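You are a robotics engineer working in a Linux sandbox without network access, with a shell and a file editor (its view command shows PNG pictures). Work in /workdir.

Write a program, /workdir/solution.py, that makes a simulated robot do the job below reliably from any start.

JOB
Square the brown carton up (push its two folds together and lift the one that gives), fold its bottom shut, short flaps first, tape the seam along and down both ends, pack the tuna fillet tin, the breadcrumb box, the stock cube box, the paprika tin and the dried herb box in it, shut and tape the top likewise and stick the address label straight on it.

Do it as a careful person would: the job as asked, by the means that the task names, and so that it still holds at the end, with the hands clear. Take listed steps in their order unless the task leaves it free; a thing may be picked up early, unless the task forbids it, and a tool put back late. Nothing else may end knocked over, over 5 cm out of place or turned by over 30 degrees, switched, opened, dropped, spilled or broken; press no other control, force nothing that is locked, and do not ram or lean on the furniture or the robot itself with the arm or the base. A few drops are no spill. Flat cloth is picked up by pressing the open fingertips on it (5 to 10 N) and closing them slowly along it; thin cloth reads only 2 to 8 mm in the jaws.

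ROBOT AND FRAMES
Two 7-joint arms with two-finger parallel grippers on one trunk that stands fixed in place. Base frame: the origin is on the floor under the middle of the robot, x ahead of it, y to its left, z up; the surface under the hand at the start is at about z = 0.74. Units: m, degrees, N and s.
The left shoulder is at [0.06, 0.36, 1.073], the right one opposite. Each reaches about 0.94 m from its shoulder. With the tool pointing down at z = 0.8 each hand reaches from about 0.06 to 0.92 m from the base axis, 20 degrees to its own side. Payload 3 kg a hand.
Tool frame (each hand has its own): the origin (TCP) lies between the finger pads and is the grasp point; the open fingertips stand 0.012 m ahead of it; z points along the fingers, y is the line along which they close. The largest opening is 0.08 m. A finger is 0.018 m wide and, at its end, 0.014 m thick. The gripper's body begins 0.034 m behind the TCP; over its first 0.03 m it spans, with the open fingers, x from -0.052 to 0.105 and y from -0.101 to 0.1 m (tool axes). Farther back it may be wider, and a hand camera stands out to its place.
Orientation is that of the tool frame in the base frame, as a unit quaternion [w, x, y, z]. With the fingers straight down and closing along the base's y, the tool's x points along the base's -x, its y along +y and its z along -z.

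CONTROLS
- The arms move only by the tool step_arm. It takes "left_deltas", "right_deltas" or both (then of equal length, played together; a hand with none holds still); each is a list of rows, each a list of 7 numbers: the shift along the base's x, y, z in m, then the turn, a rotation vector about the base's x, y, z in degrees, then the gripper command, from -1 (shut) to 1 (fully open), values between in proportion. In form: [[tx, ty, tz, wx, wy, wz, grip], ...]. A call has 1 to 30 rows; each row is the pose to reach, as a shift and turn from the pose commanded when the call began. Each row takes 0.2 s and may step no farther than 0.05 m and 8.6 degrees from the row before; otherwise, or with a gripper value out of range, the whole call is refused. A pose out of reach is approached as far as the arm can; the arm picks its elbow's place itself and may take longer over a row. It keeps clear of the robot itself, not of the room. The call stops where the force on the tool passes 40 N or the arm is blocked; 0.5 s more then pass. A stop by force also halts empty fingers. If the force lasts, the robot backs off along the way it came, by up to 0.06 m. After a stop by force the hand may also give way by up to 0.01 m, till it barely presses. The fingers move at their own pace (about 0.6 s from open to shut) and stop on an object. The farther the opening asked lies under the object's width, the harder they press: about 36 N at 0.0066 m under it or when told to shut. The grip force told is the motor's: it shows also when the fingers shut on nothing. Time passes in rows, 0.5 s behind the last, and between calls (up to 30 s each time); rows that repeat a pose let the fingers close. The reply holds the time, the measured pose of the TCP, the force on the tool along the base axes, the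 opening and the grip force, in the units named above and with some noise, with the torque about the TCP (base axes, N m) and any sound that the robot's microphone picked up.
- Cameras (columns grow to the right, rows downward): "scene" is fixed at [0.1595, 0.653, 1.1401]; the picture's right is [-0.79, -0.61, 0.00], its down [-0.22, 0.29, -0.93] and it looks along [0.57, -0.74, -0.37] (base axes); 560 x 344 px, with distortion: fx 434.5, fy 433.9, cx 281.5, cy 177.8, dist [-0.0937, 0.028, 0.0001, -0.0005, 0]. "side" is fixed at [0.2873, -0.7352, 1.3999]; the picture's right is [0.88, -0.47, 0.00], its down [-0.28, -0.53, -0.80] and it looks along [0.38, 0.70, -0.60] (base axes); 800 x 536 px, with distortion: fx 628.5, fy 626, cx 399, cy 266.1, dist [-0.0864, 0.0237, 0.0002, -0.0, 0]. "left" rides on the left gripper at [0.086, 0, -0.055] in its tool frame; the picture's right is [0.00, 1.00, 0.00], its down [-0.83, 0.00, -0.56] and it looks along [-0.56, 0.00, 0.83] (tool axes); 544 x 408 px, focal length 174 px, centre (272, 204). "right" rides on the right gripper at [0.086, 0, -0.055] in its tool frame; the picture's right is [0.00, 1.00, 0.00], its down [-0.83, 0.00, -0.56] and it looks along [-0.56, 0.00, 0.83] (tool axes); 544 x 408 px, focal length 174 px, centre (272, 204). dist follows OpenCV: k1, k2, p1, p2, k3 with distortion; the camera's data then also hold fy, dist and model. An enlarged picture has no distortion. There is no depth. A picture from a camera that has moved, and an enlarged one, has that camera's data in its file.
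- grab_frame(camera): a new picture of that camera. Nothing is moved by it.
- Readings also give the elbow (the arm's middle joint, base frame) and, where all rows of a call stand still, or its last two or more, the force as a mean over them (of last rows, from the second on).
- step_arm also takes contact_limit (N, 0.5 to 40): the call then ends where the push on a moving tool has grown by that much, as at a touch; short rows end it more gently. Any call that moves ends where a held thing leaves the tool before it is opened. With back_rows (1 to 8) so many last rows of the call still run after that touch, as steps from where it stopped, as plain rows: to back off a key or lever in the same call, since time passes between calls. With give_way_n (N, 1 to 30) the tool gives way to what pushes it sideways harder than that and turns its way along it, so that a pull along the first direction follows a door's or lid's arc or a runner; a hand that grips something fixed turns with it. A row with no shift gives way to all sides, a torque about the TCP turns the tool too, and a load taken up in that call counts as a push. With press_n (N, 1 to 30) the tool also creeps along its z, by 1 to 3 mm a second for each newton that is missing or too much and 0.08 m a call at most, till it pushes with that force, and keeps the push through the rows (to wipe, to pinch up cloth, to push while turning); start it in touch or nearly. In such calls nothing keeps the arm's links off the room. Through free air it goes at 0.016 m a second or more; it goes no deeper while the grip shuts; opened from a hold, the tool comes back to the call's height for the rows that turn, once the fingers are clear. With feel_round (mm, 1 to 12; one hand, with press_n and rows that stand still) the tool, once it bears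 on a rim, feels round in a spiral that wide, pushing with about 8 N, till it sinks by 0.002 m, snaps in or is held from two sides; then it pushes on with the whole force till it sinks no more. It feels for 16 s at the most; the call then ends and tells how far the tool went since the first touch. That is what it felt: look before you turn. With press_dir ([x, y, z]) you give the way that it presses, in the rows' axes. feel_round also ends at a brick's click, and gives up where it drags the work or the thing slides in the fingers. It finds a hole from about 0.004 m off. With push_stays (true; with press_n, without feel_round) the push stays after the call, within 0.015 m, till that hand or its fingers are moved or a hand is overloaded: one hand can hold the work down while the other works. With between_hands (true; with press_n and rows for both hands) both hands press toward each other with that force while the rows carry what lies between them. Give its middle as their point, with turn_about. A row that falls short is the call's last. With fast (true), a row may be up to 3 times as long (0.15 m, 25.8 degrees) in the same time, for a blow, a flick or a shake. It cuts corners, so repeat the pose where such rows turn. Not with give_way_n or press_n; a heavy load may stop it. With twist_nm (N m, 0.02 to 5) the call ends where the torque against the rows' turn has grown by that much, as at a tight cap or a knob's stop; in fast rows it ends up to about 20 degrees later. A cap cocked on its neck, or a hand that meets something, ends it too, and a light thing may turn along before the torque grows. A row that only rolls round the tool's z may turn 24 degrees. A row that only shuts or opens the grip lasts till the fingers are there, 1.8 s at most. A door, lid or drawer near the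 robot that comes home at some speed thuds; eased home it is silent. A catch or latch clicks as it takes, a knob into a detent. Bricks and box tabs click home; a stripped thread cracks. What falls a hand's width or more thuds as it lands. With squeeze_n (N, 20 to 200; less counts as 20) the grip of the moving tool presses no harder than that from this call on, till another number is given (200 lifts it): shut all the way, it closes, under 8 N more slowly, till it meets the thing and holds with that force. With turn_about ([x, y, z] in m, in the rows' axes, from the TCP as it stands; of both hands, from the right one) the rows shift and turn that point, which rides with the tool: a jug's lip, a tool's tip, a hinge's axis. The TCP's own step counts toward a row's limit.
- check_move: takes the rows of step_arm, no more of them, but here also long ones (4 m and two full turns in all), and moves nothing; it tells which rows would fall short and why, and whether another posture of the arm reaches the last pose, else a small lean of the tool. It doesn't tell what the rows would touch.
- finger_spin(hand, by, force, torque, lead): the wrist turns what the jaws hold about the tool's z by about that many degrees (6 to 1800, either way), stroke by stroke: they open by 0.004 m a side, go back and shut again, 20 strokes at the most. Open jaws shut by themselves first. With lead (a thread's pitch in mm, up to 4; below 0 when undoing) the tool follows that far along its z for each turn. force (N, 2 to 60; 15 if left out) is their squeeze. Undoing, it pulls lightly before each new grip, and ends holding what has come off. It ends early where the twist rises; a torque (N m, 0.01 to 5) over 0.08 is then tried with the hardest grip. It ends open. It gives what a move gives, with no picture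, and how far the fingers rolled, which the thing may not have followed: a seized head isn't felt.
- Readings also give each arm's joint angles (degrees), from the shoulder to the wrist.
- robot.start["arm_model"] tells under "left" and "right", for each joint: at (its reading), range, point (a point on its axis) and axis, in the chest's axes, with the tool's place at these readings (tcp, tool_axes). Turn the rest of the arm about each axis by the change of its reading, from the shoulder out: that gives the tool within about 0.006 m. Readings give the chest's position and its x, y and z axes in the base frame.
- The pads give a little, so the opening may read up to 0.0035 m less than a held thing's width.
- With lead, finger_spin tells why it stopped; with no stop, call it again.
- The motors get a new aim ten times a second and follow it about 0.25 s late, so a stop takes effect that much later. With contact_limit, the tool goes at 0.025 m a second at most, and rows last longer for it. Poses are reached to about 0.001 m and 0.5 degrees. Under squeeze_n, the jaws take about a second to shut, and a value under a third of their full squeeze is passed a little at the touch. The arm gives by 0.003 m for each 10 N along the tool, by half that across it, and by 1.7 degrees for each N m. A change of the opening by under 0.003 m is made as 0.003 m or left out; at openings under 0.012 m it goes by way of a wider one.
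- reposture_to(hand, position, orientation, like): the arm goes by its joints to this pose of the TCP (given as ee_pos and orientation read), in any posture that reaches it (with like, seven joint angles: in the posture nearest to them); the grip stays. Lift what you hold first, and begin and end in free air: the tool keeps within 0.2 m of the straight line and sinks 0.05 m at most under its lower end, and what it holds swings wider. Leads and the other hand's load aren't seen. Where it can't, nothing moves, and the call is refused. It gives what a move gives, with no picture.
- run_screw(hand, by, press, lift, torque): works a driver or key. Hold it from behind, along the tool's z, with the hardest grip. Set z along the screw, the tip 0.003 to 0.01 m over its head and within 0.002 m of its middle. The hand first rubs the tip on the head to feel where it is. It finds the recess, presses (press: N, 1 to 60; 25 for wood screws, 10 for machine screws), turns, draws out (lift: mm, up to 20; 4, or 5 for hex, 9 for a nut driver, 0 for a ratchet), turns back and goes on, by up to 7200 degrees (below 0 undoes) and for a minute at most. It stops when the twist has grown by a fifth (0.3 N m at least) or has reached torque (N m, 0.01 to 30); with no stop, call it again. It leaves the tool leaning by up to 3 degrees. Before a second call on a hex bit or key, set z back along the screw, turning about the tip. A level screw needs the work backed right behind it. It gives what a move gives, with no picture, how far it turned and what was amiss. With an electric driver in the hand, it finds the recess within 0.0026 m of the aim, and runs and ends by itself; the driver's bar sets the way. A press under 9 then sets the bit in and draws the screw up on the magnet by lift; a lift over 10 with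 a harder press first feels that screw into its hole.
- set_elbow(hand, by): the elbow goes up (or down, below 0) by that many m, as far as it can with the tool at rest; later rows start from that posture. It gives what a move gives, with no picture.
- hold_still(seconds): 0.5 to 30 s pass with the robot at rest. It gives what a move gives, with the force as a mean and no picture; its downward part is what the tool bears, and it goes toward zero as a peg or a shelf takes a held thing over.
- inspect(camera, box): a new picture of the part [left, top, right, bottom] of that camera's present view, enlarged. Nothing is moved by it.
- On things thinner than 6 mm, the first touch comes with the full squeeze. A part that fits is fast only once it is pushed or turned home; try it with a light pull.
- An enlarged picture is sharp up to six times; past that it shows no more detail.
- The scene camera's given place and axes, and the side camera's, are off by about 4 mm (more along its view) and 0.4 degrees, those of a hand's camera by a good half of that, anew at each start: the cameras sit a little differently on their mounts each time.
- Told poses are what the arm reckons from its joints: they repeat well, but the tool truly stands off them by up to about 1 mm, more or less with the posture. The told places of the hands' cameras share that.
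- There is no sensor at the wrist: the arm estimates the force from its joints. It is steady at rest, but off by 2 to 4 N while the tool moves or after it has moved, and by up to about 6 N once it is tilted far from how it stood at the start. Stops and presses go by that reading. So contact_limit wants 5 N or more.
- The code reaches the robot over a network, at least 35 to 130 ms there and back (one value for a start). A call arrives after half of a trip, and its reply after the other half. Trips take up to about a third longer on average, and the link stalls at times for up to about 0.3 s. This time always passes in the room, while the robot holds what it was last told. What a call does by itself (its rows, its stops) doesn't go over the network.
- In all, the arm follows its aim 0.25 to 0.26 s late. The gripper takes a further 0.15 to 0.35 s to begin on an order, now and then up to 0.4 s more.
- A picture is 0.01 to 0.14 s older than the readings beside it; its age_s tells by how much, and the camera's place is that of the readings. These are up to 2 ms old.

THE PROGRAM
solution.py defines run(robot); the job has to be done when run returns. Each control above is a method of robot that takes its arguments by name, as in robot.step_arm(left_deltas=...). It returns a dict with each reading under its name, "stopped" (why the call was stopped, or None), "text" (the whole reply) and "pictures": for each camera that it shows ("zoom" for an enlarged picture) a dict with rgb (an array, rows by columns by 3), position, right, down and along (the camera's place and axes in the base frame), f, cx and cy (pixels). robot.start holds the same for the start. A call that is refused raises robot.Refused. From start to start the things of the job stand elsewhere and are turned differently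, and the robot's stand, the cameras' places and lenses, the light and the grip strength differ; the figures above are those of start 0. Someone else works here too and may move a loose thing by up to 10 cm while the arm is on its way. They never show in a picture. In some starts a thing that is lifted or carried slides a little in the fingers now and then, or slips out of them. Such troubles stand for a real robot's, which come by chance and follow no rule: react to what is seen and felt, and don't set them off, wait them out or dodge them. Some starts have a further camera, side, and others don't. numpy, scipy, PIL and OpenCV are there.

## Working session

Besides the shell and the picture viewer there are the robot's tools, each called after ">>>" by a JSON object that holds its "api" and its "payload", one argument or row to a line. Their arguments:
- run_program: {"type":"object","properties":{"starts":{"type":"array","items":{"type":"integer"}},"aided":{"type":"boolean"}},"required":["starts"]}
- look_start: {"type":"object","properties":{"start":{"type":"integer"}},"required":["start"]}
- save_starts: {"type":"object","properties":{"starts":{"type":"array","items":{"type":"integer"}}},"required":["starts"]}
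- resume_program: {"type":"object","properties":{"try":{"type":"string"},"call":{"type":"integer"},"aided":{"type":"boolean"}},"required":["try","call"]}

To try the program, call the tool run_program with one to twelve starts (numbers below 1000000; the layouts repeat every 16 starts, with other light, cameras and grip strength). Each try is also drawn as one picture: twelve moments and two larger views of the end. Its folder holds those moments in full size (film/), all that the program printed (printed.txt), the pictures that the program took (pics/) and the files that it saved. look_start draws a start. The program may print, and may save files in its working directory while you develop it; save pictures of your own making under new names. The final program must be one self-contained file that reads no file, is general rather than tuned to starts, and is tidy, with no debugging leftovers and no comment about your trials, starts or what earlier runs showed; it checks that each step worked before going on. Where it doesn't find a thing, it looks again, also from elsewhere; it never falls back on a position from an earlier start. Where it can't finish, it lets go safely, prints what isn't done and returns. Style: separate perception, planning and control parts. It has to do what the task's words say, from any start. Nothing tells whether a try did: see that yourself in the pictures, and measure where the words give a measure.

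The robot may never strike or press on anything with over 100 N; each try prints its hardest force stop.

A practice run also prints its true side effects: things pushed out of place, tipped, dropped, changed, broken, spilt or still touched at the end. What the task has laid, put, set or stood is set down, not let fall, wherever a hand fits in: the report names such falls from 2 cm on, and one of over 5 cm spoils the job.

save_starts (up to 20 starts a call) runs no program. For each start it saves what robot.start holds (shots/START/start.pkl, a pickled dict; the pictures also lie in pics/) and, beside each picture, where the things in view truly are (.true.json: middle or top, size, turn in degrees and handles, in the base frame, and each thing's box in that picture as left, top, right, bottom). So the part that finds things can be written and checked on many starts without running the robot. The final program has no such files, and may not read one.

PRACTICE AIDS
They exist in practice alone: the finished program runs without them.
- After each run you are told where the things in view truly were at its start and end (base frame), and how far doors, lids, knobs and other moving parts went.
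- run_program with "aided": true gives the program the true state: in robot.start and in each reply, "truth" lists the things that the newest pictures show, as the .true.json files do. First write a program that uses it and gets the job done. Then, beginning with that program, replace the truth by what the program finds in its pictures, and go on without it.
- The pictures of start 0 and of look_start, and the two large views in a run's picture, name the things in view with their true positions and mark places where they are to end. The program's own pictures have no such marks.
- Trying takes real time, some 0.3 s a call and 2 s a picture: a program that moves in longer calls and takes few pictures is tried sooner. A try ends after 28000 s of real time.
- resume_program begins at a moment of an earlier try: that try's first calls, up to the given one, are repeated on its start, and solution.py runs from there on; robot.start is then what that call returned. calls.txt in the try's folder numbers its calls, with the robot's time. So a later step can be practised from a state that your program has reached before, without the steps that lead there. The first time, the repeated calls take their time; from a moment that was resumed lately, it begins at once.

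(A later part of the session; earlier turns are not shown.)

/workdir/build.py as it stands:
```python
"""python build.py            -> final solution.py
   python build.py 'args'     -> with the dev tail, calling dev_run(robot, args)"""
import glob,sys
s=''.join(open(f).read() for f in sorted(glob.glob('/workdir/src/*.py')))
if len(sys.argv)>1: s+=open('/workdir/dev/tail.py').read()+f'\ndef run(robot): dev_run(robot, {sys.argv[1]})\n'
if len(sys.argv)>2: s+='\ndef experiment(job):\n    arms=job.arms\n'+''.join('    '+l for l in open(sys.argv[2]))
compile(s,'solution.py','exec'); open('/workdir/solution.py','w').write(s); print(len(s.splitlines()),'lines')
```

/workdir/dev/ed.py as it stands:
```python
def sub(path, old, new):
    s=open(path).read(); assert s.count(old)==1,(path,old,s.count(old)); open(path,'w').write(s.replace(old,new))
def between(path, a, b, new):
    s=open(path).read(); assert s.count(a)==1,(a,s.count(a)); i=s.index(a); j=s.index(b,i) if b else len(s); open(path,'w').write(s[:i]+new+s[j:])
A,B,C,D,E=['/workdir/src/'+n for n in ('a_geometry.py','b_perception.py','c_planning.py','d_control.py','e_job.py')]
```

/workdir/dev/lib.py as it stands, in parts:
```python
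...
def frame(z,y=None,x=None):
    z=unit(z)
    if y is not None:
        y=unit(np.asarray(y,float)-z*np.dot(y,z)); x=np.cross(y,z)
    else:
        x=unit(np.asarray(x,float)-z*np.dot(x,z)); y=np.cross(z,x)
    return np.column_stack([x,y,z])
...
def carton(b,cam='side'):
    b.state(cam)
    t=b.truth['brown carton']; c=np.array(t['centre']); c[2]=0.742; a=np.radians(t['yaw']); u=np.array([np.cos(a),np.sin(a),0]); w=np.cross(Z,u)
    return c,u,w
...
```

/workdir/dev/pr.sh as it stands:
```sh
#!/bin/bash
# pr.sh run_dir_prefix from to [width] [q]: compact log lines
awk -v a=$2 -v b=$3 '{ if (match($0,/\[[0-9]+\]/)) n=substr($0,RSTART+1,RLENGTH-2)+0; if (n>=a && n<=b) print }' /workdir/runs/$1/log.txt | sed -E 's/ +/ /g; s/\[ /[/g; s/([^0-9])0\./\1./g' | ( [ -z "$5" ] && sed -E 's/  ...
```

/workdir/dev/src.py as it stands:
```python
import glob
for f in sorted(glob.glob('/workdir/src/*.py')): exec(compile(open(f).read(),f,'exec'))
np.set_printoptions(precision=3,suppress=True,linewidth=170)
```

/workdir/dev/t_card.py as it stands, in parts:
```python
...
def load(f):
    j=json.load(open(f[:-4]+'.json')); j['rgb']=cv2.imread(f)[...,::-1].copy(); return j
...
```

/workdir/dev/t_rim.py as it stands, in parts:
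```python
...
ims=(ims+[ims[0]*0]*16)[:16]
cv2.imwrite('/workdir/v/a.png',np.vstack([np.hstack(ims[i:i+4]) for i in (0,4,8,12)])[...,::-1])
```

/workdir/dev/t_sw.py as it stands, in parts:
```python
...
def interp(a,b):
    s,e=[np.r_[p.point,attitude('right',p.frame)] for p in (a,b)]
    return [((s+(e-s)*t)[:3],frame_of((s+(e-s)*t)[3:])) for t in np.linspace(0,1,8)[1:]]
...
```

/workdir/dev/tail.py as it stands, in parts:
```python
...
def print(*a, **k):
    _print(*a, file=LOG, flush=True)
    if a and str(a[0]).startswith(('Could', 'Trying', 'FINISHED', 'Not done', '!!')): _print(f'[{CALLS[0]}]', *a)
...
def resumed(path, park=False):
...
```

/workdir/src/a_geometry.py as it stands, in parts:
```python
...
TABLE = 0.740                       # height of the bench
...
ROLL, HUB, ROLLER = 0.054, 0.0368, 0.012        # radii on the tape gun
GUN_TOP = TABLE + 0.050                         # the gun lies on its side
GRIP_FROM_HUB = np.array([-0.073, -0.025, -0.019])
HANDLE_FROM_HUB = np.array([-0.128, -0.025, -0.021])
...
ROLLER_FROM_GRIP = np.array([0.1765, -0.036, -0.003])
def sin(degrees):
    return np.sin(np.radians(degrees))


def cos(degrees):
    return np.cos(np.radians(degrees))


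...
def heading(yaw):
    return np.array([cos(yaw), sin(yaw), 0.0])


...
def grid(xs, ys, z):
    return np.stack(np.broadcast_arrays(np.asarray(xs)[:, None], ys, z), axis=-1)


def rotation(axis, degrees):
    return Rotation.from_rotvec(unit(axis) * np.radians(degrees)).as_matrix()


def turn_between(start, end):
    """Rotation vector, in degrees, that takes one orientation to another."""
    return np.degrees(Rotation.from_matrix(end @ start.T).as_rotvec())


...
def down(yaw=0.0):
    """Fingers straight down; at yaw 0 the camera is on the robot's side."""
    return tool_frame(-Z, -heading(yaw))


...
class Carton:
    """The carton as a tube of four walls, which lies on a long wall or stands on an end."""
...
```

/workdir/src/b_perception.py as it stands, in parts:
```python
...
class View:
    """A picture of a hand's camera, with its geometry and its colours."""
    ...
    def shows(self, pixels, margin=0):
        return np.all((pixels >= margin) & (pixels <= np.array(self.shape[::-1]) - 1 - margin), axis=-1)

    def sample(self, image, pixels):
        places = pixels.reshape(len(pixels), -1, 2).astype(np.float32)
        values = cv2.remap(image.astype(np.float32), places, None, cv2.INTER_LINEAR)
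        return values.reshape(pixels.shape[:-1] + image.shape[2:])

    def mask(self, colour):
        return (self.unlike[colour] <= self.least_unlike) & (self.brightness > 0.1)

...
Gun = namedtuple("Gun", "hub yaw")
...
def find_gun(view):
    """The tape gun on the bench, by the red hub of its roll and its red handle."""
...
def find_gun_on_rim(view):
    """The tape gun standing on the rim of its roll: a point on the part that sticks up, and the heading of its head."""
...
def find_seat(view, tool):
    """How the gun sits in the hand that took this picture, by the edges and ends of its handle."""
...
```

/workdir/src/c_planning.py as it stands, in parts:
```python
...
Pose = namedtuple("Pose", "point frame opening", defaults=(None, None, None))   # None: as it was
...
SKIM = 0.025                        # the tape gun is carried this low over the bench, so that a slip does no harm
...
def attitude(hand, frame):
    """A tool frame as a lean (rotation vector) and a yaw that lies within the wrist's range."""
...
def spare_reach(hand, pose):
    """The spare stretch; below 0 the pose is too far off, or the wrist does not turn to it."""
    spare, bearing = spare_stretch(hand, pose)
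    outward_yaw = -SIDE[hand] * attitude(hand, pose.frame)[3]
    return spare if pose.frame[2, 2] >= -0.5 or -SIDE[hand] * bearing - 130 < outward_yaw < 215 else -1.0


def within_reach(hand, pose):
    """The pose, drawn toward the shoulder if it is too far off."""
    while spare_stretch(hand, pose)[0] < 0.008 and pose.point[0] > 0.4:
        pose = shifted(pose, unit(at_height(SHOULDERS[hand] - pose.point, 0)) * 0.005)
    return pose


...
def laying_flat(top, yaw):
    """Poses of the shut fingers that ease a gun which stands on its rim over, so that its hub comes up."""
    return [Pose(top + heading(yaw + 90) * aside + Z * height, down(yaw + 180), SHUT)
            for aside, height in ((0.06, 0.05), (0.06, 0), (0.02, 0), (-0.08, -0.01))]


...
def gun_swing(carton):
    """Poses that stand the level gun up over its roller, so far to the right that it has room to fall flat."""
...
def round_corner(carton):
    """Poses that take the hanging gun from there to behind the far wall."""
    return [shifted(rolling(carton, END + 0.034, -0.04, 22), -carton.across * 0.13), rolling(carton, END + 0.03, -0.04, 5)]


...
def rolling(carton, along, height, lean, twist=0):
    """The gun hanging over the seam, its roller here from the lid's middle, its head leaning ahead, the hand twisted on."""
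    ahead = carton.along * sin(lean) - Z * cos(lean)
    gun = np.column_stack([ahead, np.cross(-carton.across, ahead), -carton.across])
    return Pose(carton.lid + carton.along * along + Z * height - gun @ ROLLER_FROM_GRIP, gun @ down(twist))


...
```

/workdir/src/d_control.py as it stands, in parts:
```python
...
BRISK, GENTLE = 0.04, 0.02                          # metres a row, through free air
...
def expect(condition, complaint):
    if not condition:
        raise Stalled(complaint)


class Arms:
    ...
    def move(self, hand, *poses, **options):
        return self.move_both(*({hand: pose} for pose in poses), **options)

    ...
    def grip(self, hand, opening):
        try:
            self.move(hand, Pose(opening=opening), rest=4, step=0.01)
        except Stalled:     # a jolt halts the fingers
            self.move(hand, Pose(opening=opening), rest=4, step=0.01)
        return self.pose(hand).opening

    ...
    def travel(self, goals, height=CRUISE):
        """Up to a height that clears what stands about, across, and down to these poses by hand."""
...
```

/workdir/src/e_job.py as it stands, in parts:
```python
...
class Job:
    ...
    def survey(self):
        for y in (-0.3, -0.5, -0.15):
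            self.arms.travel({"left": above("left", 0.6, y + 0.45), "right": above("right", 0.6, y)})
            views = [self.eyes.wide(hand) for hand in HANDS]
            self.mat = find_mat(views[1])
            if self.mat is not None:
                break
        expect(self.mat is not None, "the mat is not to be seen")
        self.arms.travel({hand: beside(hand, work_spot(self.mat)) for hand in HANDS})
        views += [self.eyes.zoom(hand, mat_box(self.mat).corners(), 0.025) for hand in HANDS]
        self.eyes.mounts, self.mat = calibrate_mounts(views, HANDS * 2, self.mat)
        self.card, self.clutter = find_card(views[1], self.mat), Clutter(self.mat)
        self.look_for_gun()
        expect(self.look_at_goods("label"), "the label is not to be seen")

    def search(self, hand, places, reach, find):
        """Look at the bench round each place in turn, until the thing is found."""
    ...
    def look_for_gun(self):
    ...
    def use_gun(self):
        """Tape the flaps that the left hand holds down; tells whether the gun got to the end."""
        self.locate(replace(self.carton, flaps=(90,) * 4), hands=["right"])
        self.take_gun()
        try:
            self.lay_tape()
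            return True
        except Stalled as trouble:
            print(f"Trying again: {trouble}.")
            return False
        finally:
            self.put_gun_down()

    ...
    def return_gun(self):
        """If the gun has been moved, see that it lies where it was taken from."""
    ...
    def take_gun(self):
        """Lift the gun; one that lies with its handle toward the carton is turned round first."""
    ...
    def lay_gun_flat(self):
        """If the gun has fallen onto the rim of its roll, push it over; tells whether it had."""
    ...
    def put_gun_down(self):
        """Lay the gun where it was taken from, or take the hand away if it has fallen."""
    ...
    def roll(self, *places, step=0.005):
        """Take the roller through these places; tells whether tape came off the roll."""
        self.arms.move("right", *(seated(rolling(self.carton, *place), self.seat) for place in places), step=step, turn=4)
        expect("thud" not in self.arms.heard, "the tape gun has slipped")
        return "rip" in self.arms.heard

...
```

```bash
cd /workdir; dev/pr.sh 117_start161 18 98 170; cat > dev/t_rim2.py <<'EOF'
from src import *
import pickle,sys
D=pickle.load(open(f'/workdir/runs/{sys.argv[1]}/data.pkl','rb'))
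ims=[]
for d in D:
    if int(sys.argv[2])<=d['call']<=int(sys.argv[3]) and ('look_for_gun' in d['who'] or 'take_gun' in d['who']):
        ims.append(cv2.putText(cv2.resize(d['picture']['rgb'],(360,270)),f"{d['call']} {d['who'][-2]}",(3,14),0,0.5,(255,255,0)))
ims=(ims+[ims[0]*0]*16)[:16]
cv2.imwrite('/workdir/v/a.png',np.vstack([np.hstack(ims[i:i+4]) for i in (0,4,8,12)])[...,::-1])
EOF
python dev/t_rim2.py 117_start161 25 98
```

```text
 [18] take_gun R p[.674 -.662 .817] F[0 0 0] o50 g0 
 [19] take_gun R p[.674 -.662 .771] F[-2 -1 1] o50 g0 
 [20] take_gun R p[.673 -.661 .771] F[0 -1 1] o22 g33 
 [21] take_gun R p[.673 -.663 .796] F[-3 0 -2] o22 g33 
 [22] R p[.62 -.603 .921] F[-1 0 -3] o22 g33 
 [23] R p[.62 -.604 .921] F[-2 -1 0] o40 g0 
 [24] put_gun_down R p[.62 -.604 .921] F[-2 -1 0] o50 g0 
 [25] put_gun_down R p[.621 -.604 1.051] F[0 0 0] o50 g0 
 [26] search R p[.66 -.609 1.05 ] F[0 1 -1] o80 g0 
 find_gun [27] Gun(hub=array([.6 , -.576, .79 ]), yaw=-56.22511108863339)
!! dropped at 45 Gun(hub=array([.6 , -.576, .79 ]), yaw=-56.22511108863339)
 [28] search R p[.66 -.609 1.05 ] F[-1 1 0] o80 g0 
 find_gun [29] Gun(hub=array([.599, -.576, .79 ]), yaw=-56.28416897570463)
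 [30] take_gun R p[.532 -.521 .922] F[-1 0 0] o50 g0 
 find_gun [31] Gun(hub=array([.602, -.579, .79 ]), yaw=-55.78217541706133)
 [32] take_gun R p[.541 -.532 .816] F[0 1 0] o50 g0 
 [33] take_gun R p[.541 -.532 .771] F[0 -1 0] o50 g0 
 [34] take_gun R p[.541 -.532 .772] F[1 0 0] o22 g33 
 [35] take_gun R p[.541 -.532 .797] F[-1 0 -4] o22 g32 
 [36] R p[.62 -.626 .944] F[-1 0 -4] o22 g34 
 [37] R p[.62 -.626 .944] F[-2 -2 -1] o40 g0 
 [38] put_gun_down R p[.619 -.626 .944] F[-2 -2 0] o50 g0 
 [39] put_gun_down R p[.62 -.626 1.05 ] F[-2 0 0] o50 g0 
 [40] search R p[.66 -.608 1.05 ] F[-2 -1 -1] o80 g0 
 find_gun [41] None
 [42] search R p[.66 -.498 1.051] F[-2 -1 0] o80 g0 
 find_gun [43] None
 [44] search R p[.66 -.699 1.05 ] F[0 1 0] o80 g0 
 find_gun [45] None
 [46] search R p[.66 -.378 1.051] F[-2 1 0] o80 g0 
 find_gun [47] None
 [48] search R p[.58 -.479 1.05 ] F[0 0 -1] o80 g0 
 find_gun_on_rim [49] None
 [50] search R p[.62 -.559 1.05 ] F[-1 0 -1] o80 g0 
 find_gun_on_rim [51] None
 [52] search R p[.52 -.399 1.05 ] F[-2 -1 -2] o80 g0 
 find_gun_on_rim [53] (array([.488, -.488, .938]), 306)
 [54] lay_gun_flat R p[.536 -.453 .988] F[-2 -1 -1] o0 g25 
 [55] lay_gun_flat R p[.458 -.51 .933] F[-2 -2 1] o0 g26 
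 [56] lay_gun_flat R p[.423 -.535 .929] F[-2 1 0] o0 g25 
 [57] search R p[.66 -.609 1.05 ] F[-3 0 0] o80 g0 
 find_gun [58] None
 [59] search R p[.66 -.499 1.051] F[0 -1 1] o80 g0 
 find_gun [60] None
 [61] search R p[.66 -.7 1.05] F[-1 -1 2] o80 g0 
 find_gun [62] None
 [63] search R p[.66 -.379 1.051] F[-1 -1 2] o80 g0 
 find_gun [64] None
 [65] search R p[.58 -.479 1.05 ] F[-2 0 2] o80 g0 
 find_gun_on_rim [66] None
 [67] search R p[.62 -.559 1.05 ] F[0 0 -1] o80 g0 
 find_gun_on_rim [68] None
 [69] search R p[.52 -.399 1.051] F[-1 0 0] o80 g0 
 find_gun_on_rim [70] (array([.488, -.488, .938]), 306)
 [71] lay_gun_flat R p[.536 -.453 .988] F[-1 -2 1] o0 g17 
 [72] lay_gun_flat R p[.457 -.51 .932] F[-1 0 2] o0 g17 
 [73] lay_gun_flat R p[.423 -.535 .928] F[-1 0 0] o0 g17 
 [74] search R p[.66 -.609 1.05 ] F[-1 0 0] o80 g0 
 find_gun [75] None
 [76] search R p[.66 -.498 1.05 ] F[-2 -1 0] o80 g0 
 find_gun [77] None
 [78] search R p[.66 -.699 1.05 ] F[-1 0 0] o80 g0 
 find_gun [79] None
 [80] search R p[.66 -.379 1.051] F[1 -1 1] o80 g0 
 find_gun [81] None
 [82] search R p[.58 -.479 1.051] F[-2 0 0] o80 g0 
 find_gun_on_rim [83] None
 [84] search R p[.62 -.559 1.05 ] F[-2 1 0] o80 g0 
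 find_gun_on_rim [85] None
 [86] search R p[.52 -.399 1.05 ] F[-1 0 0] o80 g0 
 find_gun_on_rim [87] (array([.48 , -.488, .938]), 306)
 [88] lay_gun_flat R p[.528 -.453 .988] F[-1 -1 2] o0 g26 
 [89] lay_gun_flat R p[.45 -.509 .933] F[0 1 0] o0 g26 
 [90] lay_gun_flat R p[.415 -.535 .928] F[-1 0 0] o0 g26 
 [91] search R p[.66 -.609 1.05 ] F[0 1 0] o80 g0 
 find_gun [92] None
 [93] search R p[.66 -.499 1.05 ] F[-1 -1 2] o80 g0 
 find_gun [94] None
 [95] search R p[.66 -.699 1.051] F[-1 0 1] o80 g0 
 find_gun [96] None
 [97] search R p[.66 -.379 1.05 ] F[-1 0 1] o80 g0 
 find_gun [98] None
!! the tape gun is not to be seen
Traceback (most recent call last):
  File "/workdir/dev/t_rim2.py", line 7, in <module>
    ims.append(cv2.putText(cv2.resize(d['picture']['rgb'],(360,270)),f"{d['call']} {d['who'][-2]}",(3,14),0,0.5,(255,255,0)))
                                                                                    ~~~~~~~~^^^^
IndexError: list index out of range
```

View /workdir/v/a.png

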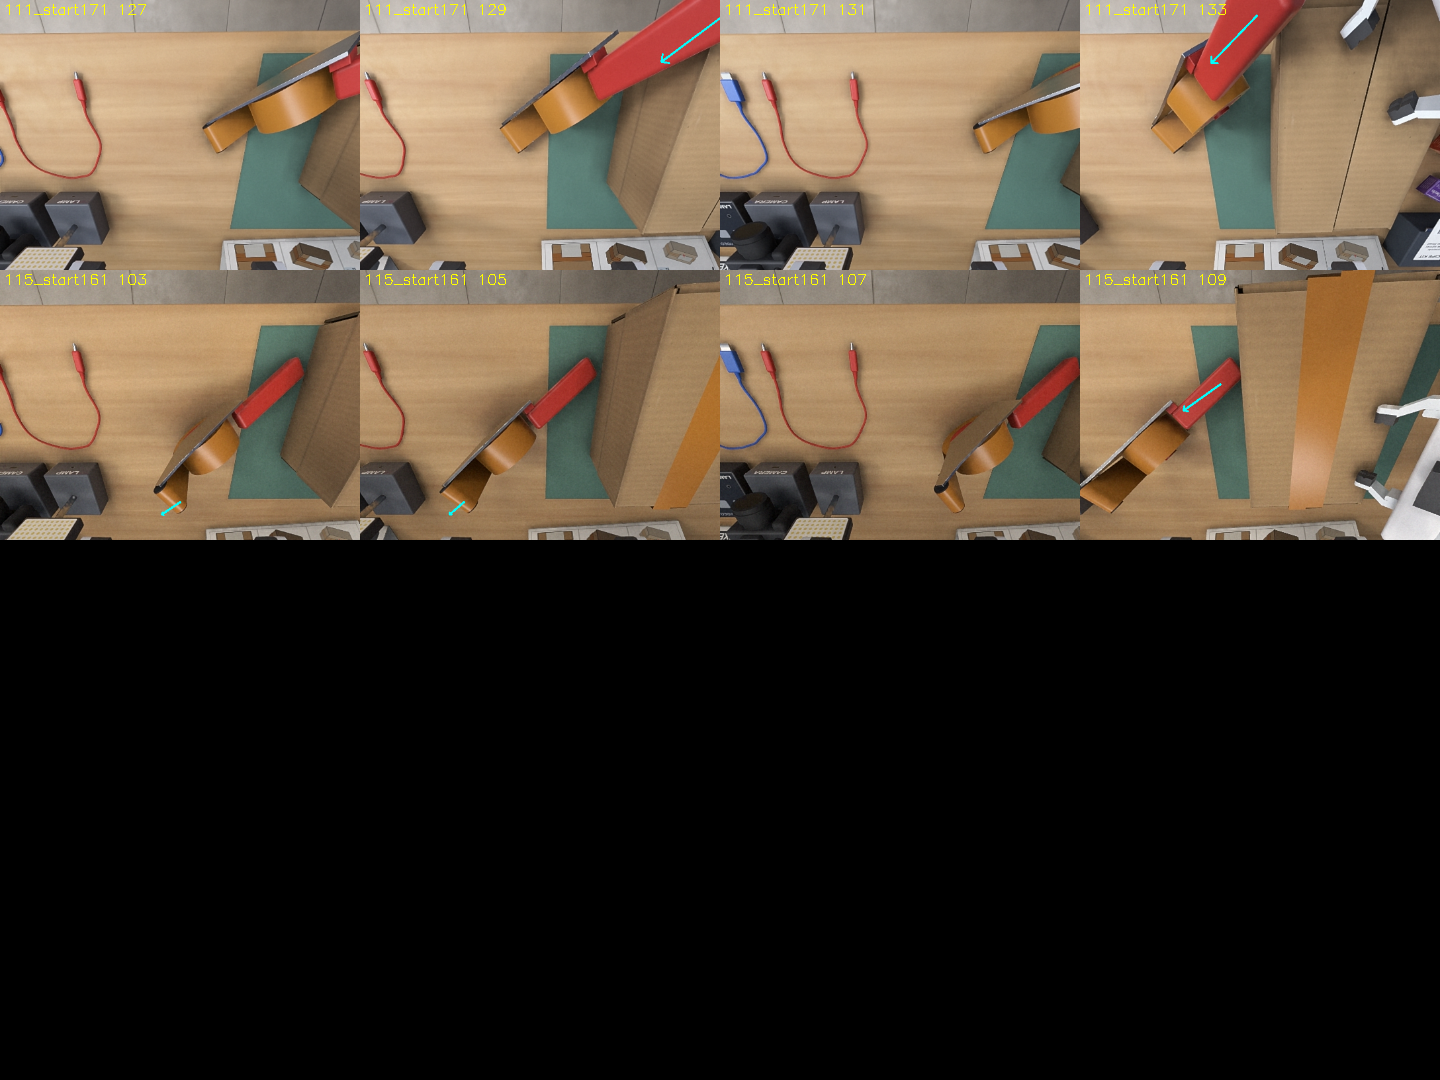

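```bash
cd /workdir; sed -i "s/{d\['who'\]\[-2\]}/{d['who'][-2:][0]}/" dev/t_rim2.py; python dev/t_rim2.py 117_start161 40 71
```

```text
(no output)
```

View /workdir/v/a.png

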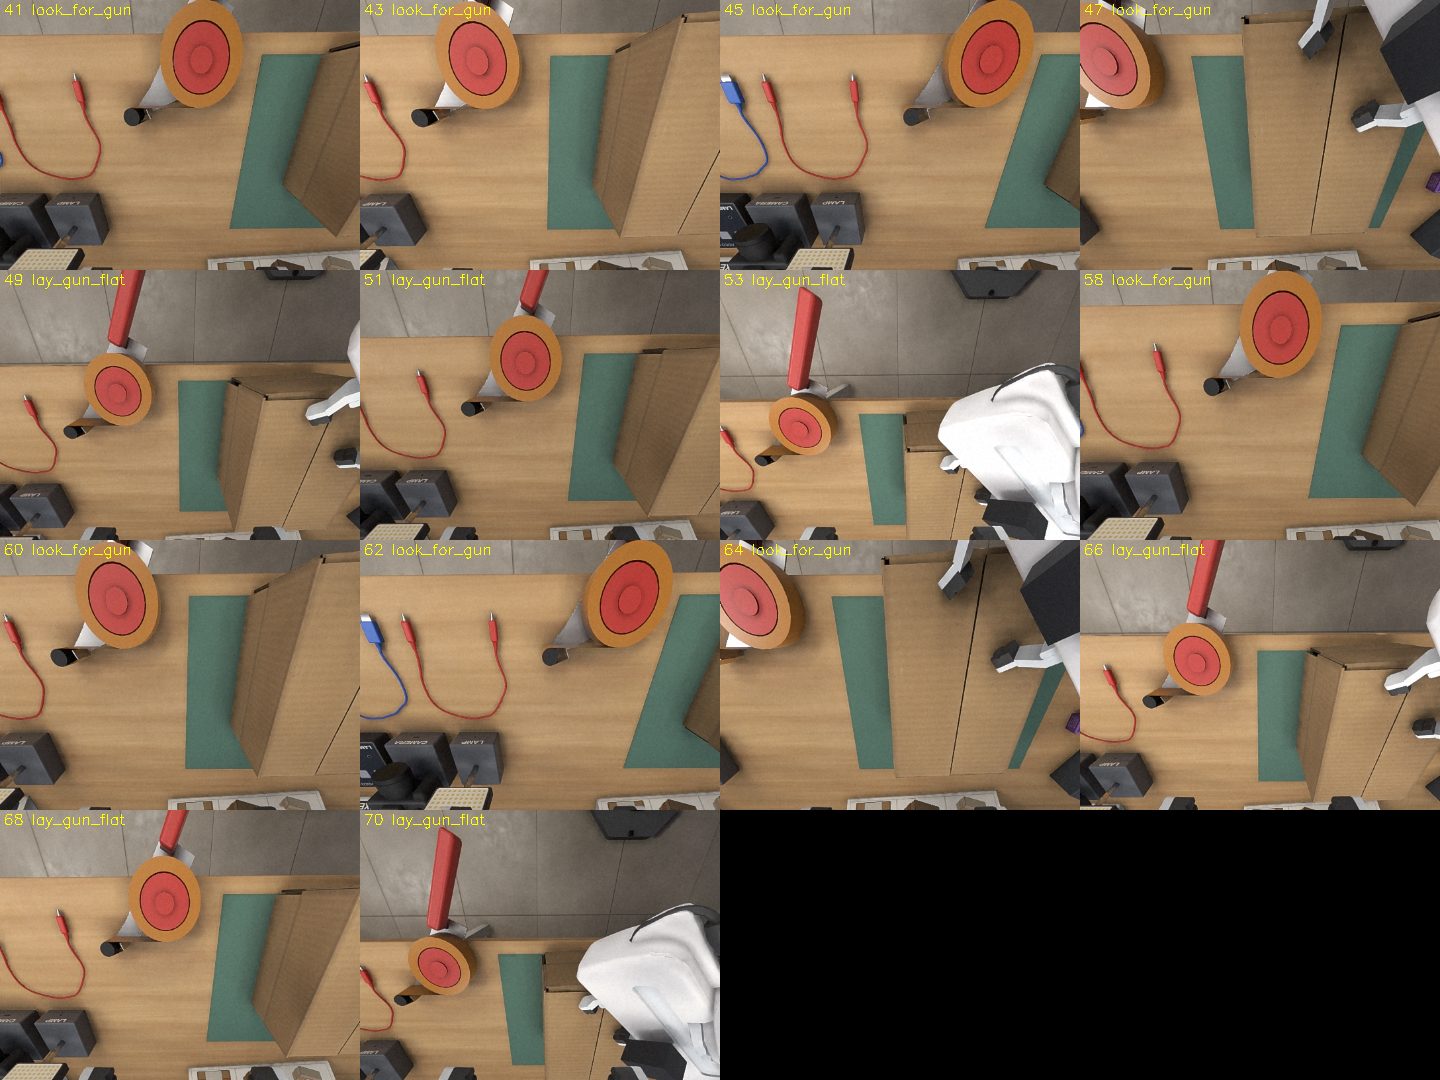

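```bash
cd /workdir; cat > /tmp/e.py <<'EOF'
exec(open('/workdir/dev/ed.py').read())
between(B,'def find_gun_on_rim(view):','def find_seat(view, tool):','''def find_gun_on_rim(views):
    """The tape gun standing on the rim of its roll: a point on the part that sticks up, and the heading of its head."""
    def likeness(view, colour, points):
        pixels = view.pixels(points)
        return np.where(view.shows(pixels), view.sample(colour, pixels), 0.7).mean(axis=1)

    roller, handle = GRIP_FROM_HUB + ROLLER_FROM_GRIP, HANDLE_FROM_HUB + np.outer(np.linspace(-0.055, 0.055, 7), X)
    parts = (grid([-0.035, 0, 0.035], [-0.035, 0, 0.035], -0.015).reshape(-1, 3), roller + np.outer([-0.012, 0, 0.012], Z),
             np.r_[handle + Z * 0.006, handle - Z * 0.006], np.r_[handle[:5] + Z * 0.03, handle[:5] - Z * 0.03])
    colours = [(view.warm > 0.3, view.mask("orange"), view.deep_red, ~view.deep_red) for view in views]
    hubs = grid(np.arange(0.5, 0.9, 0.008), np.arange(-0.9, -0.1, 0.008), TABLE + ROLL).reshape(-1, 1, 3)
    found = []
    for yaw, (pitch, top) in product(range(0, 360, 6), ((51, handle[1]), (-21, roller))):       # handle up, roller up
        axes = rotation(Z, yaw) @ rotation(Y, pitch) @ rotation(X, -90)
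        scores = np.mean([np.prod([likeness(view, colour, hubs + part @ axes.T) for colour, part in zip(hues, parts)], axis=0)
                          for view, hues in zip(views, colours)], axis=0)
        found.append((scores.max(), hubs[np.argmax(scores), 0] + axes @ top, yaw))
    score, top, yaw = max(found, key=lambda entry: entry[0])
    print("score", score, top, yaw)
    return (top, yaw) if score > 0.5 else None


''')
between(E,'    def look_for_gun(self):','    def look_at_goods','''    def look_for_gun(self):
        places = [(x, self.mat[1] - offset) for x, offset in ((0.7, 0.33), (0.56, 0.28), (0.7, 0.22), (0.7, 0.42), (0.62, 0.12))]
        views = []
        for _ in range(4):
            gun = self.search("right", places, (0.42, 0.3), lambda view: views.append(view) or find_gun(view))
            on_rim = gun is None and self.gun_home and find_gun_on_rim(views[-len(places):])
            if not on_rim:
                break
            self.lay_gun_flat(*on_rim)
        expect(gun, "the tape gun is not to be seen")
        self.gun = gun

''')
between(E,'    def lay_gun_flat(self):','    def turn_gun_round','''    def lay_gun_flat(self, top, yaw):
        """Push a gun over that has fallen onto the rim of its roll."""
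        path = [within_reach("right", pose) for pose in laying_flat(top, yaw)]
        self.arms.travel({"right": path[0]})
        self.arms.move("right", *path[1:], step=0.005, contact_limit=12)

''')
EOF
python /tmp/e.py; cat > dev/t_rim.py <<'EOF'
from src import *
import pickle,time,os
for run,a,b in (('111_start171',127,134),('115_start161',103,110),('117_start161',41,47),('117_start161',49,53),('117_start161',43,53)):
  D=pickle.load(open(f'/workdir/runs/{run}/data.pkl','rb'))
  V=[View(d['picture'],d['gains'],d['mount']) for d in D if a<=d['call']<=b]
  t=time.time(); print(run,len(V),find_gun_on_rim(V),round(time.time()-t,1), [find_gun(v) for v in V])
EOF
python dev/t_rim.py
```

```text
score 0.5561366 [ 0.538 -0.428  0.938] 306
111_start171 4 (array([ 0.538, -0.428,  0.938]), 306) 9.5 [None, None, None, None]
score 0.7510579 [ 0.75  -0.61   0.888] 312
115_start161 4 (array([ 0.75 , -0.61 ,  0.888]), 312) 8.3 [None, None, None, None]
score 0.25477272 [ 0.486 -0.969  0.888] 276
117_start161 4 None 8.8 [None, None, None, None]
score 0.2995823 [ 0.49  -0.508  0.938] 306
117_start161 3 None 5.6 [Gun(hub=array([ 0.542, -0.581,  0.79 ]), yaw=-26.16691996989049), None, Gun(hub=array([ 0.543, -0.582,  0.79 ]), yaw=-26.458706192921138)]
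score 0.24149735 [ 0.51  -0.969  0.888] 294
117_start161 6 None 12.1 [None, None, None, Gun(hub=array([ 0.542, -0.581,  0.79 ]), yaw=-26.16691996989049), None, Gun(hub=array([ 0.543, -0.582,  0.79 ]), yaw=-26.458706192921138)]
```

```bash
cd /workdir; cat > /tmp/e.py <<'EOF'
exec(open('/workdir/dev/ed.py').read())
sub(B,'''    print("score", score, top, yaw)
    return (top, yaw) if score > 0.5 else None''','''    return (top, yaw) if score > 0.42 else None''')
between(E,'    def look_for_gun(self):','    def look_at_goods','''    def look_for_gun(self):
        def note(view):
            views.append(view)
            return find_gun(view)

        places = [(x, self.mat[1] - offset) for x, offset in ((0.7, 0.33), (0.56, 0.28), (0.7, 0.22), (0.7, 0.42), (0.62, 0.12))]
        for _ in range(4):
            views = []
            gun = self.search("right", places, (0.42, 0.3), note)
            on_rim = gun is None and self.gun_home and find_gun_on_rim(views)
            if not on_rim:
                break
            self.lay_gun_flat(*on_rim)
        expect(gun, "the tape gun is not to be seen")
        self.gun = gun

''')
EOF
python /tmp/e.py
cat > /tmp/exp.py <<'EOF'
resumed('/workdir/runs/111_start161/state4.pkl')(job)
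job.carton=carton=Carton(0.6345,-0.3127,1.6,91.2,on_flaps=True,flaps=(90,)*4)
arms.aim['left']=arms.aim['left']._replace(opening=0.06)
job.gun_home=job.gun=Gun(np.array([.738,-.623,.79]),13.6)
job.put_gun_down()
sw=gun_swing(carton)
try:
  for k in (4,5,4.5,3.5,2.5,3):
    if CALLS[0]>115: break
    job.take_gun()
    i=int(k); f=k-i; yaw=np.interp(15*k, (0, 45, 90), (0, -65, -90))
    path=sw[:i+1]+([Pose((sw[i].point+sw[i+1].point)/2, rotation(heading(90+yaw),15*k)@down(yaw))] if f else [])
    arms.move('right',*path,step=GENTLE)
    with suppress(Stalled): arms.grip('right',0.03)
    job.put_gun_down()
    job.look_for_gun(); print('!! dropped at',15*k,job.gun)
  job.return_gun(); print('!! home', job.gun)
except Stalled as e: print('!!',e)
EOF
python build.py 'first=99' /tmp/exp.py
```

```text
2287 lines
```

>>> {"api": "resume_program", "payload": {
  "try": "111_start161",
  "call": 106
}}

```text
start 161: the program ran to its end; ended at 310 s after 35 calls; force stops 0; side effects: rk carton back bottom is still touched; rk carton front bottom is still touched; picture: runs/118_start161/film.png
truly, at the start (base frame, m): brown carton middle [0.673, -0.21, 0.744], turned -84.0 degrees; tuna fillet tin middle [0.571, 0.124, 0.753], turned -96.0 degrees; brown carton inside top [0.634, -0.214, 0.82], turned -84.0 degrees; breadcrumb box middle [0.705, 0.108, 0.756], turned -94.0 degrees; stock cube box middle [0.563, -0.001, 0.752], turned -91.0 degrees; paprika tin middle [0.633, 0.008, 0.755], turned -75.0 degrees; dried herb box middle [0.736, 0.013, 0.753], turned -85.0 degrees; address label middle [0.839, 0.1, 0.815], turned -114.0 degrees; slim sweet corn tuna can middle [0.688, 0.263, 0.768], turned -65.0 degrees; slim hot pepper tuna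 can middle [0.605, 0.263, 0.768], turned -65.0 degrees; slim sweet pepper tuna can middle [0.771, 0.263, 0.768], turned -125.0 degrees; label feeder middle [0.863, 0.09, 0.777], turned -114.0 degrees; slim sweet pepper tuna can middle [0.688, 0.345, 0.768], turned -45.0 degrees; slim sweet corn tuna can middle [0.605, 0.345, 0.768], turned -125.0 degrees; slim hot pepper tuna can middle [0.854, 0.263, 0.768], turned -125.0 degrees; brown carton back bottom flap middle [0.605, -0.368, 0.753], turned to 0.0 degrees (shut 90.0, open 0.0)
truly, at the end (base frame, m): brown carton middle [0.63, -0.234, 0.863], turned -177.0 degrees; tuna fillet tin middle [0.571, 0.124, 0.753], turned -96.0 degrees; brown carton inside top [0.634, -0.31, 0.903], turned -177.0 degrees; breadcrumb box middle [0.705, 0.108, 0.756], turned -94.0 degrees; stock cube box middle [0.563, -0.001, 0.752], turned -91.0 degrees; paprika tin middle [0.633, 0.008, 0.755], turned -75.0 degrees; dried herb box middle [0.736, 0.013, 0.753], turned -85.0 degrees; address label middle [0.839, 0.1, 0.815], turned -114.0 degrees; brown carton right bottom flap middle [0.561, -0.314, 0.905], turned to 89.7 degrees (shut 90.0, open 0.0); brown carton right wall middle [0.523, -0.316, 0.863], turned to 90.7 degrees (shut 90.0, open 0.0); brown carton front bottom flap middle [0.632, -0.272, 0.909], turned to 90.0 degrees (shut 90.0, open 0.0); brown carton back bottom flap middle [0.638, -0.349, 0.909], turned to 90.0 degrees (shut 90.0, open 0.0); brown carton back wall middle [0.64, -0.387, 0.863], turned to 89.3 degrees (shut 90.0, open 0.0); brown carton right top flap middle [0.523, -0.316, 0.783], turned to -0.0 degrees (shut 90.0, open 0.0); brown carton back top flap middle [0.64, -0.387, 0.78], turned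 to 0.1 degrees (shut 90.0, open 0.0); red tape gun middle [0.729, -0.514, 0.768], turned -37.0 degrees
truly, parts that move: brown carton back bottom flap turns from 90 (shut) to 0 (open) degrees: 0 at the start, 0 to 90 on the way, 90 at the end; brown carton right bottom flap turns from 90 (shut) to 0 (open) degrees: 89.7 at the start, 89.7 to 89.7 on the way, 89.7 at the end; brown carton right wall turns from 90 (shut) to 0 (open) degrees: 91.1 at the start, 90.7 to 91.1 on the way, 90.7 at the end; brown carton front bottom flap turns from 90 (shut) to 0 (open) degrees: 90 at the start, 90 to 90 on the way, 90 at the end; brown carton back wall turns from 90 (shut) to 0 (open) degrees: 88.9 at the start, 88.9 to 89.3 on the way, 89.3 at the end; brown carton right top flap turns from 90 (shut) to 0 (open) degrees: -0 at the start, -0 to -0 on the way, -0 at the end; brown carton back top flap turns from 90 (shut) to 0 (open) degrees: -0.6 at the start, -0.7 to 0.1 on the way, 0.1 at the end; brown carton left bottom flap turns from 90 (shut) to 0 (open) degrees: 89.7 at the start, 89.7 to 89.7 on the way, 89.7 at the end
[35] !! the tape gun is not to be seen
```

```bash
cd /workdir; dev/pr.sh 118_start161 18 98 170; python dev/t_rim2.py 118_start161 22 71; python -c "
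import cv2; im=cv2.imread('/workdir/v/a.png'); cv2.imwrite('/workdir/v/a.png',im[:540])"
```

```text
 [18] take_gun R p[.673 -.661 .817] F[0 -1 -1] o50 g0 
 [19] take_gun R p[.672 -.661 .771] F[-2 -1 0] o50 g0 
 [20] take_gun R p[.673 -.661 .771] F[-3 0 2] o22 g33 
 [21] take_gun R p[.672 -.661 .796] F[0 0 -4] o22 g33 
 [22] R p[.62 -.626 .944] F[-2 0 -5] o22 g33 
 [23] R p[.62 -.626 .944] F[-2 -1 -1] o30 g0 
 [24] put_gun_down R p[.62 -.626 .945] F[-2 -1 -1] o50 g0 
 [25] put_gun_down R p[.621 -.625 1.05 ] F[-1 0 0] o50 g0 
 [26] search R p[.66 -.609 1.05 ] F[0 0 0] o80 g0 
 find_gun [27] None
 [28] search R p[.521 -.559 1.05 ] F[0 0 0] o80 g0 
 find_gun [29] None
 [30] search R p[.66 -.498 1.051] F[0 0 1] o80 g0 
 find_gun [31] None
 [32] search R p[.66 -.699 1.05 ] F[0 -1 -1] o80 g0 
 find_gun [33] None
 [34] search R p[.58 -.399 1.05 ] F[-1 -1 0] o80 g0 
 find_gun [35] None
 find_gun_on_rim [35] None
!! the tape gun is not to be seen
```

View /workdir/v/a.png

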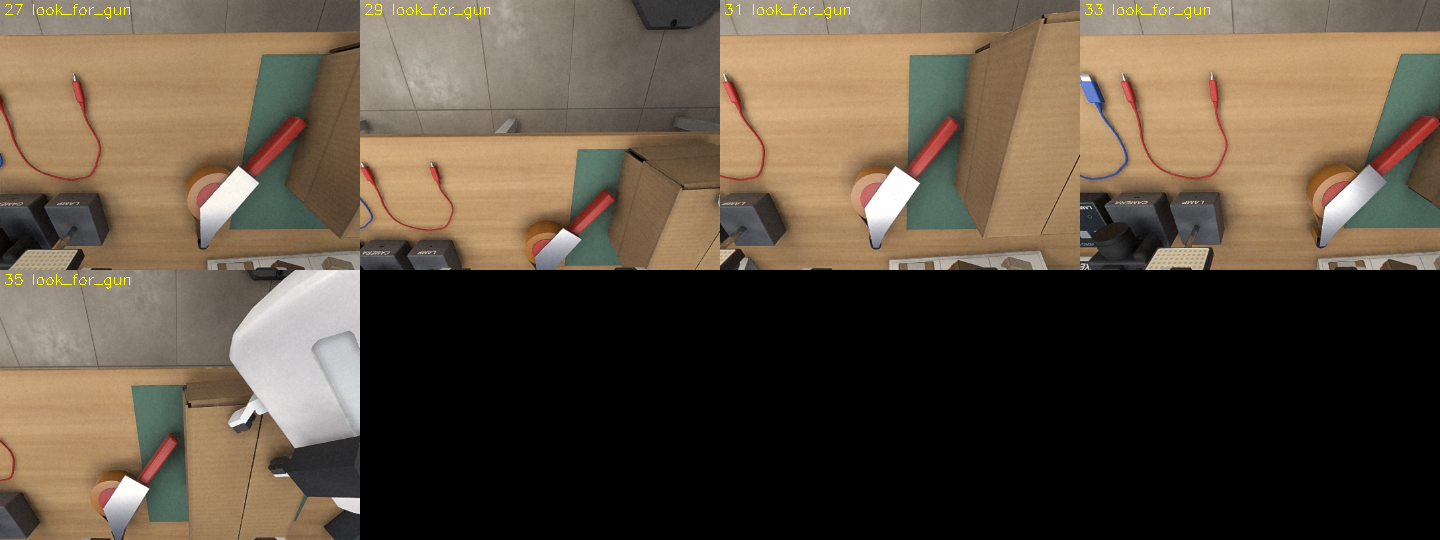

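```bash
cd /workdir; cat > /tmp/e.py <<'EOF'
exec(open('/workdir/dev/ed.py').read())
between(C,'def gun_swing(carton):','def round_corner(carton):','''def gun_swing(carton):
    """Poses that stand the level gun up with its weight over its roller, so far to the right that it has room to fall flat."""
    poses, balance = [], 22
    for pitch in range(0, 90, 15):
        below = (ROLLER_FROM_GRIP[0] + ROLLER) * sin(pitch) + (GUN_TOP + GRIP_FROM_HUB[2] - TABLE) * cos(pitch)
        y = max(carton.y - np.interp(pitch, (30, 75), (0.27, 0.335)), -0.64)
        yaw = np.interp(pitch, (0, 45, 90), (0, -65, -90))
        poses.append(Pose(np.array([0.62, y, TABLE + SKIM + below]), rotation(heading(90 + yaw), pitch) @ down(yaw + balance)))
    return poses + [Pose(poses[-1].point, rolling(carton, 0, 0, balance).frame)]


''')
EOF
python /tmp/e.py
cat > /tmp/t.py <<'EOF'
import sys; sys.path.insert(0,'/workdir/dev')
from src import *
c=Carton(0.6345,-0.3127,1.6,91.2,on_flaps=True,flaps=(90,)*4)
sw=gun_swing(c)+round_corner(c)
for a,b in zip(sw,sw[1:]):
    g=b.frame@down(0).T
    print(b.point,attitude('right',b.frame),round(np.linalg.norm(turn_between(a.frame,b.frame)),1),round(spare_reach('right',b),3),'roller',b.point+g@ROLLER_FROM_GRIP,'hub',b.point-g@GRIP_FROM_HUB)
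EOF
python /tmp/t.py
cat > /tmp/exp.py <<'EOF'
resumed('/workdir/runs/111_start161/state4.pkl')(job)
job.carton=carton=Carton(0.6345,-0.3127,1.6,91.2,on_flaps=True,flaps=(90,)*4)
arms.aim['left']=arms.aim['left']._replace(opening=0.06)
job.gun_home=job.gun=Gun(np.array([.738,-.623,.79]),13.6)
job.put_gun_down()
sw=gun_swing(carton)
try:
  for k in (4,3,3.5,2,4.5,4,5):
    if CALLS[0]>125: break
    job.take_gun()
    i=int(k); f=k-i; yaw=np.interp(15*k, (0, 45, 90), (0, -65, -90))
    path=sw[:i+1]+([Pose((sw[i].point+sw[i+1].point)/2, rotation(heading(90+yaw),15*k)@down(yaw+22))] if f else [])
    arms.move('right',*path,step=GENTLE)
    with suppress(Stalled): arms.grip('right',0.03)
    job.put_gun_down()
    job.look_for_gun(); print('!! dropped at',15*k,job.gun)
  job.return_gun(); print('!! home', job.gun)
except Stalled as e: print('!!',e)
EOF
python build.py 'first=99' /tmp/exp.py
```

```text
[ 0.62  -0.583  0.844] [ 5.538 13.94  -0.     0.333] 26.3 0.144 roller [ 0.79  -0.615  0.795] hub [ 0.696 -0.558  0.847]
[ 0.62  -0.583  0.886] [ 20.587  21.821  -0.    -21.333] 26.3 0.1 roller [ 0.753 -0.663  0.795] hub [ 0.698 -0.587  0.873]
[ 0.62  -0.604  0.92 ] [ 40.784  19.018  -0.    -43.   ] 26.3 0.073 roller [ 0.702 -0.702  0.793] hub [ 0.689 -0.633  0.892]
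[ 0.62  -0.626  0.944] [ 57.479  17.208  -0.    -51.333] 17.1 0.047 roller [ 0.676 -0.699  0.789] hub [ 0.681 -0.655  0.903]
[ 0.62  -0.64   0.955] [ 74.208  10.87   -0.    -59.667] 17.1 0.038 roller [ 0.659 -0.678  0.783] hub [ 0.675 -0.666  0.904]
[ 0.62  -0.64   0.955] [ 89.965   2.513  -0.    -66.4  ] 16.4 0.043 roller [ 0.653 -0.636  0.778] hub [ 0.671 -0.658  0.897]
[ 0.753 -0.442  1.047] [ 89.965   2.513  -0.    -66.4  ] 0.0 0.044 roller [ 0.786 -0.439  0.87 ] hub [ 0.804 -0.46   0.989]
[ 0.798 -0.311  1.049] [ 89.965   2.513  -0.    -83.4  ] 17.0 0.04 roller [ 0.778 -0.309  0.87 ] hub [ 0.83  -0.329  0.978]
2287 lines
```

>>> {"api": "resume_program", "payload": {
  "try": "111_start161",
  "call": 106
}}

```text
start 161: the program ran to its end; ended at 537 s after 149 calls; force stops 0; side effects: rk carton back bottom is still touched; rk carton front bottom is still touched; picture: runs/119_start161/film.png
truly, at the start (base frame, m): brown carton middle [0.673, -0.21, 0.744], turned -84.0 degrees; tuna fillet tin middle [0.571, 0.124, 0.753], turned -96.0 degrees; brown carton inside top [0.634, -0.214, 0.82], turned -84.0 degrees; breadcrumb box middle [0.705, 0.108, 0.756], turned -94.0 degrees; stock cube box middle [0.563, -0.001, 0.752], turned -91.0 degrees; paprika tin middle [0.633, 0.008, 0.755], turned -75.0 degrees; dried herb box middle [0.736, 0.013, 0.753], turned -85.0 degrees; address label middle [0.839, 0.1, 0.815], turned -114.0 degrees; slim sweet corn tuna can middle [0.688, 0.263, 0.768], turned -65.0 degrees; slim hot pepper tuna can middle [0.605, 0.263, 0.768], turned -65.0 degrees; slim sweet pepper tuna can middle [0.771, 0.263, 0.768], turned -125.0 degrees; label feeder middle [0.863, 0.09, 0.777], turned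 -114.0 degrees; slim sweet pepper tuna can middle [0.688, 0.345, 0.768], turned -45.0 degrees; slim sweet corn tuna can middle [0.605, 0.345, 0.768], turned -125.0 degrees; slim hot pepper tuna can middle [0.854, 0.263, 0.768], turned -125.0 degrees; brown carton back bottom flap middle [0.605, -0.368, 0.753], turned to 0.0 degrees (shut 90.0, open 0.0)
truly, at the end (base frame, m): brown carton middle [0.632, -0.236, 0.863], turned -178.0 degrees; tuna fillet tin middle [0.571, 0.124, 0.753], turned -96.0 degrees; brown carton inside top [0.634, -0.313, 0.903], turned -178.0 degrees; breadcrumb box middle [0.705, 0.108, 0.756], turned -94.0 degrees; stock cube box middle [0.563, -0.001, 0.752], turned -91.0 degrees; paprika tin middle [0.633, 0.008, 0.755], turned -75.0 degrees; dried herb box middle [0.736, 0.013, 0.753], turned -85.0 degrees; address label middle [0.839, 0.1, 0.815], turned -114.0 degrees; brown carton right bottom flap middle [0.562, -0.315, 0.905], turned to 89.7 degrees (shut 90.0, open 0.0); brown carton right wall middle [0.524, -0.317, 0.863], turned to 90.7 degrees (shut 90.0, open 0.0); brown carton front bottom flap middle [0.633, -0.274, 0.909], turned to 90.0 degrees (shut 90.0, open 0.0); brown carton back bottom flap middle [0.638, -0.351, 0.909], turned to 90.0 degrees (shut 90.0, open 0.0); brown carton back wall middle [0.639, -0.39, 0.863], turned to 89.3 degrees (shut 90.0, open 0.0); brown carton right top flap middle [0.524, -0.317, 0.783], turned to -0.0 degrees (shut 90.0, open 0.0); brown carton back top flap middle [0.639, -0.389, 0.78], turned to 0.4 degrees (shut 90.0, open 0.0); red tape gun middle [0.701, -0.536, 0.79], turned -114.0 degrees
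truly, parts that move: brown carton back bottom flap turns from 90 (shut) to 0 (open) degrees: 0 at the start, 0 to 90 on the way, 90 at the end; brown carton right bottom flap turns from 90 (shut) to 0 (open) degrees: 89.7 at the start, 89.7 to 89.7 on the way, 89.7 at the end; brown carton right wall turns from 90 (shut) to 0 (open) degrees: 91.1 at the start, 90.7 to 91.1 on the way, 90.7 at the end; brown carton front bottom flap turns from 90 (shut) to 0 (open) degrees: 90 at the start, 90 to 90 on the way, 90 at the end; brown carton back wall turns from 90 (shut) to 0 (open) degrees: 88.9 at the start, 88.9 to 89.3 on the way, 89.3 at the end; brown carton right top flap turns from 90 (shut) to 0 (open) degrees: -0 at the start, -0 to -0 on the way, -0 at the end; brown carton back top flap turns from 90 (shut) to 0 (open) degrees: -0.6 at the start, -0.6 to 0.4 on the way, 0.4 at the end; brown carton left bottom flap turns from 90 (shut) to 0 (open) degrees: 89.7 at the start, 89.7 to 89.7 on the way, 89.7 at the end
[29] !! dropped at 60 Gun(hub=array([ 0.6  , -0.647,  0.79 ]), yaw=-22.51254827524456)
[60] !! dropped at 45 Gun(hub=array([ 0.566, -0.604,  0.79 ]), yaw=-58.69559430365852)
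[76] !! dropped at 52.5 Gun(hub=array([ 0.626, -0.625,  0.79 ]), yaw=27.288668100953206)
[90] !! dropped at 30 Gun(hub=array([ 0.654, -0.575,  0.79 ]), yaw=-25.13111229919213)
[106] !! dropped at 67.5 Gun(hub=array([ 0.612, -0.642,  0.79 ]), yaw=-3.830415183333173)
[124] !! dropped at 60 Gun(hub=array([ 0.583, -0.616,  0.79 ]), yaw=-19.56236660101928)
[149] !! the tape gun is not to be seen
```

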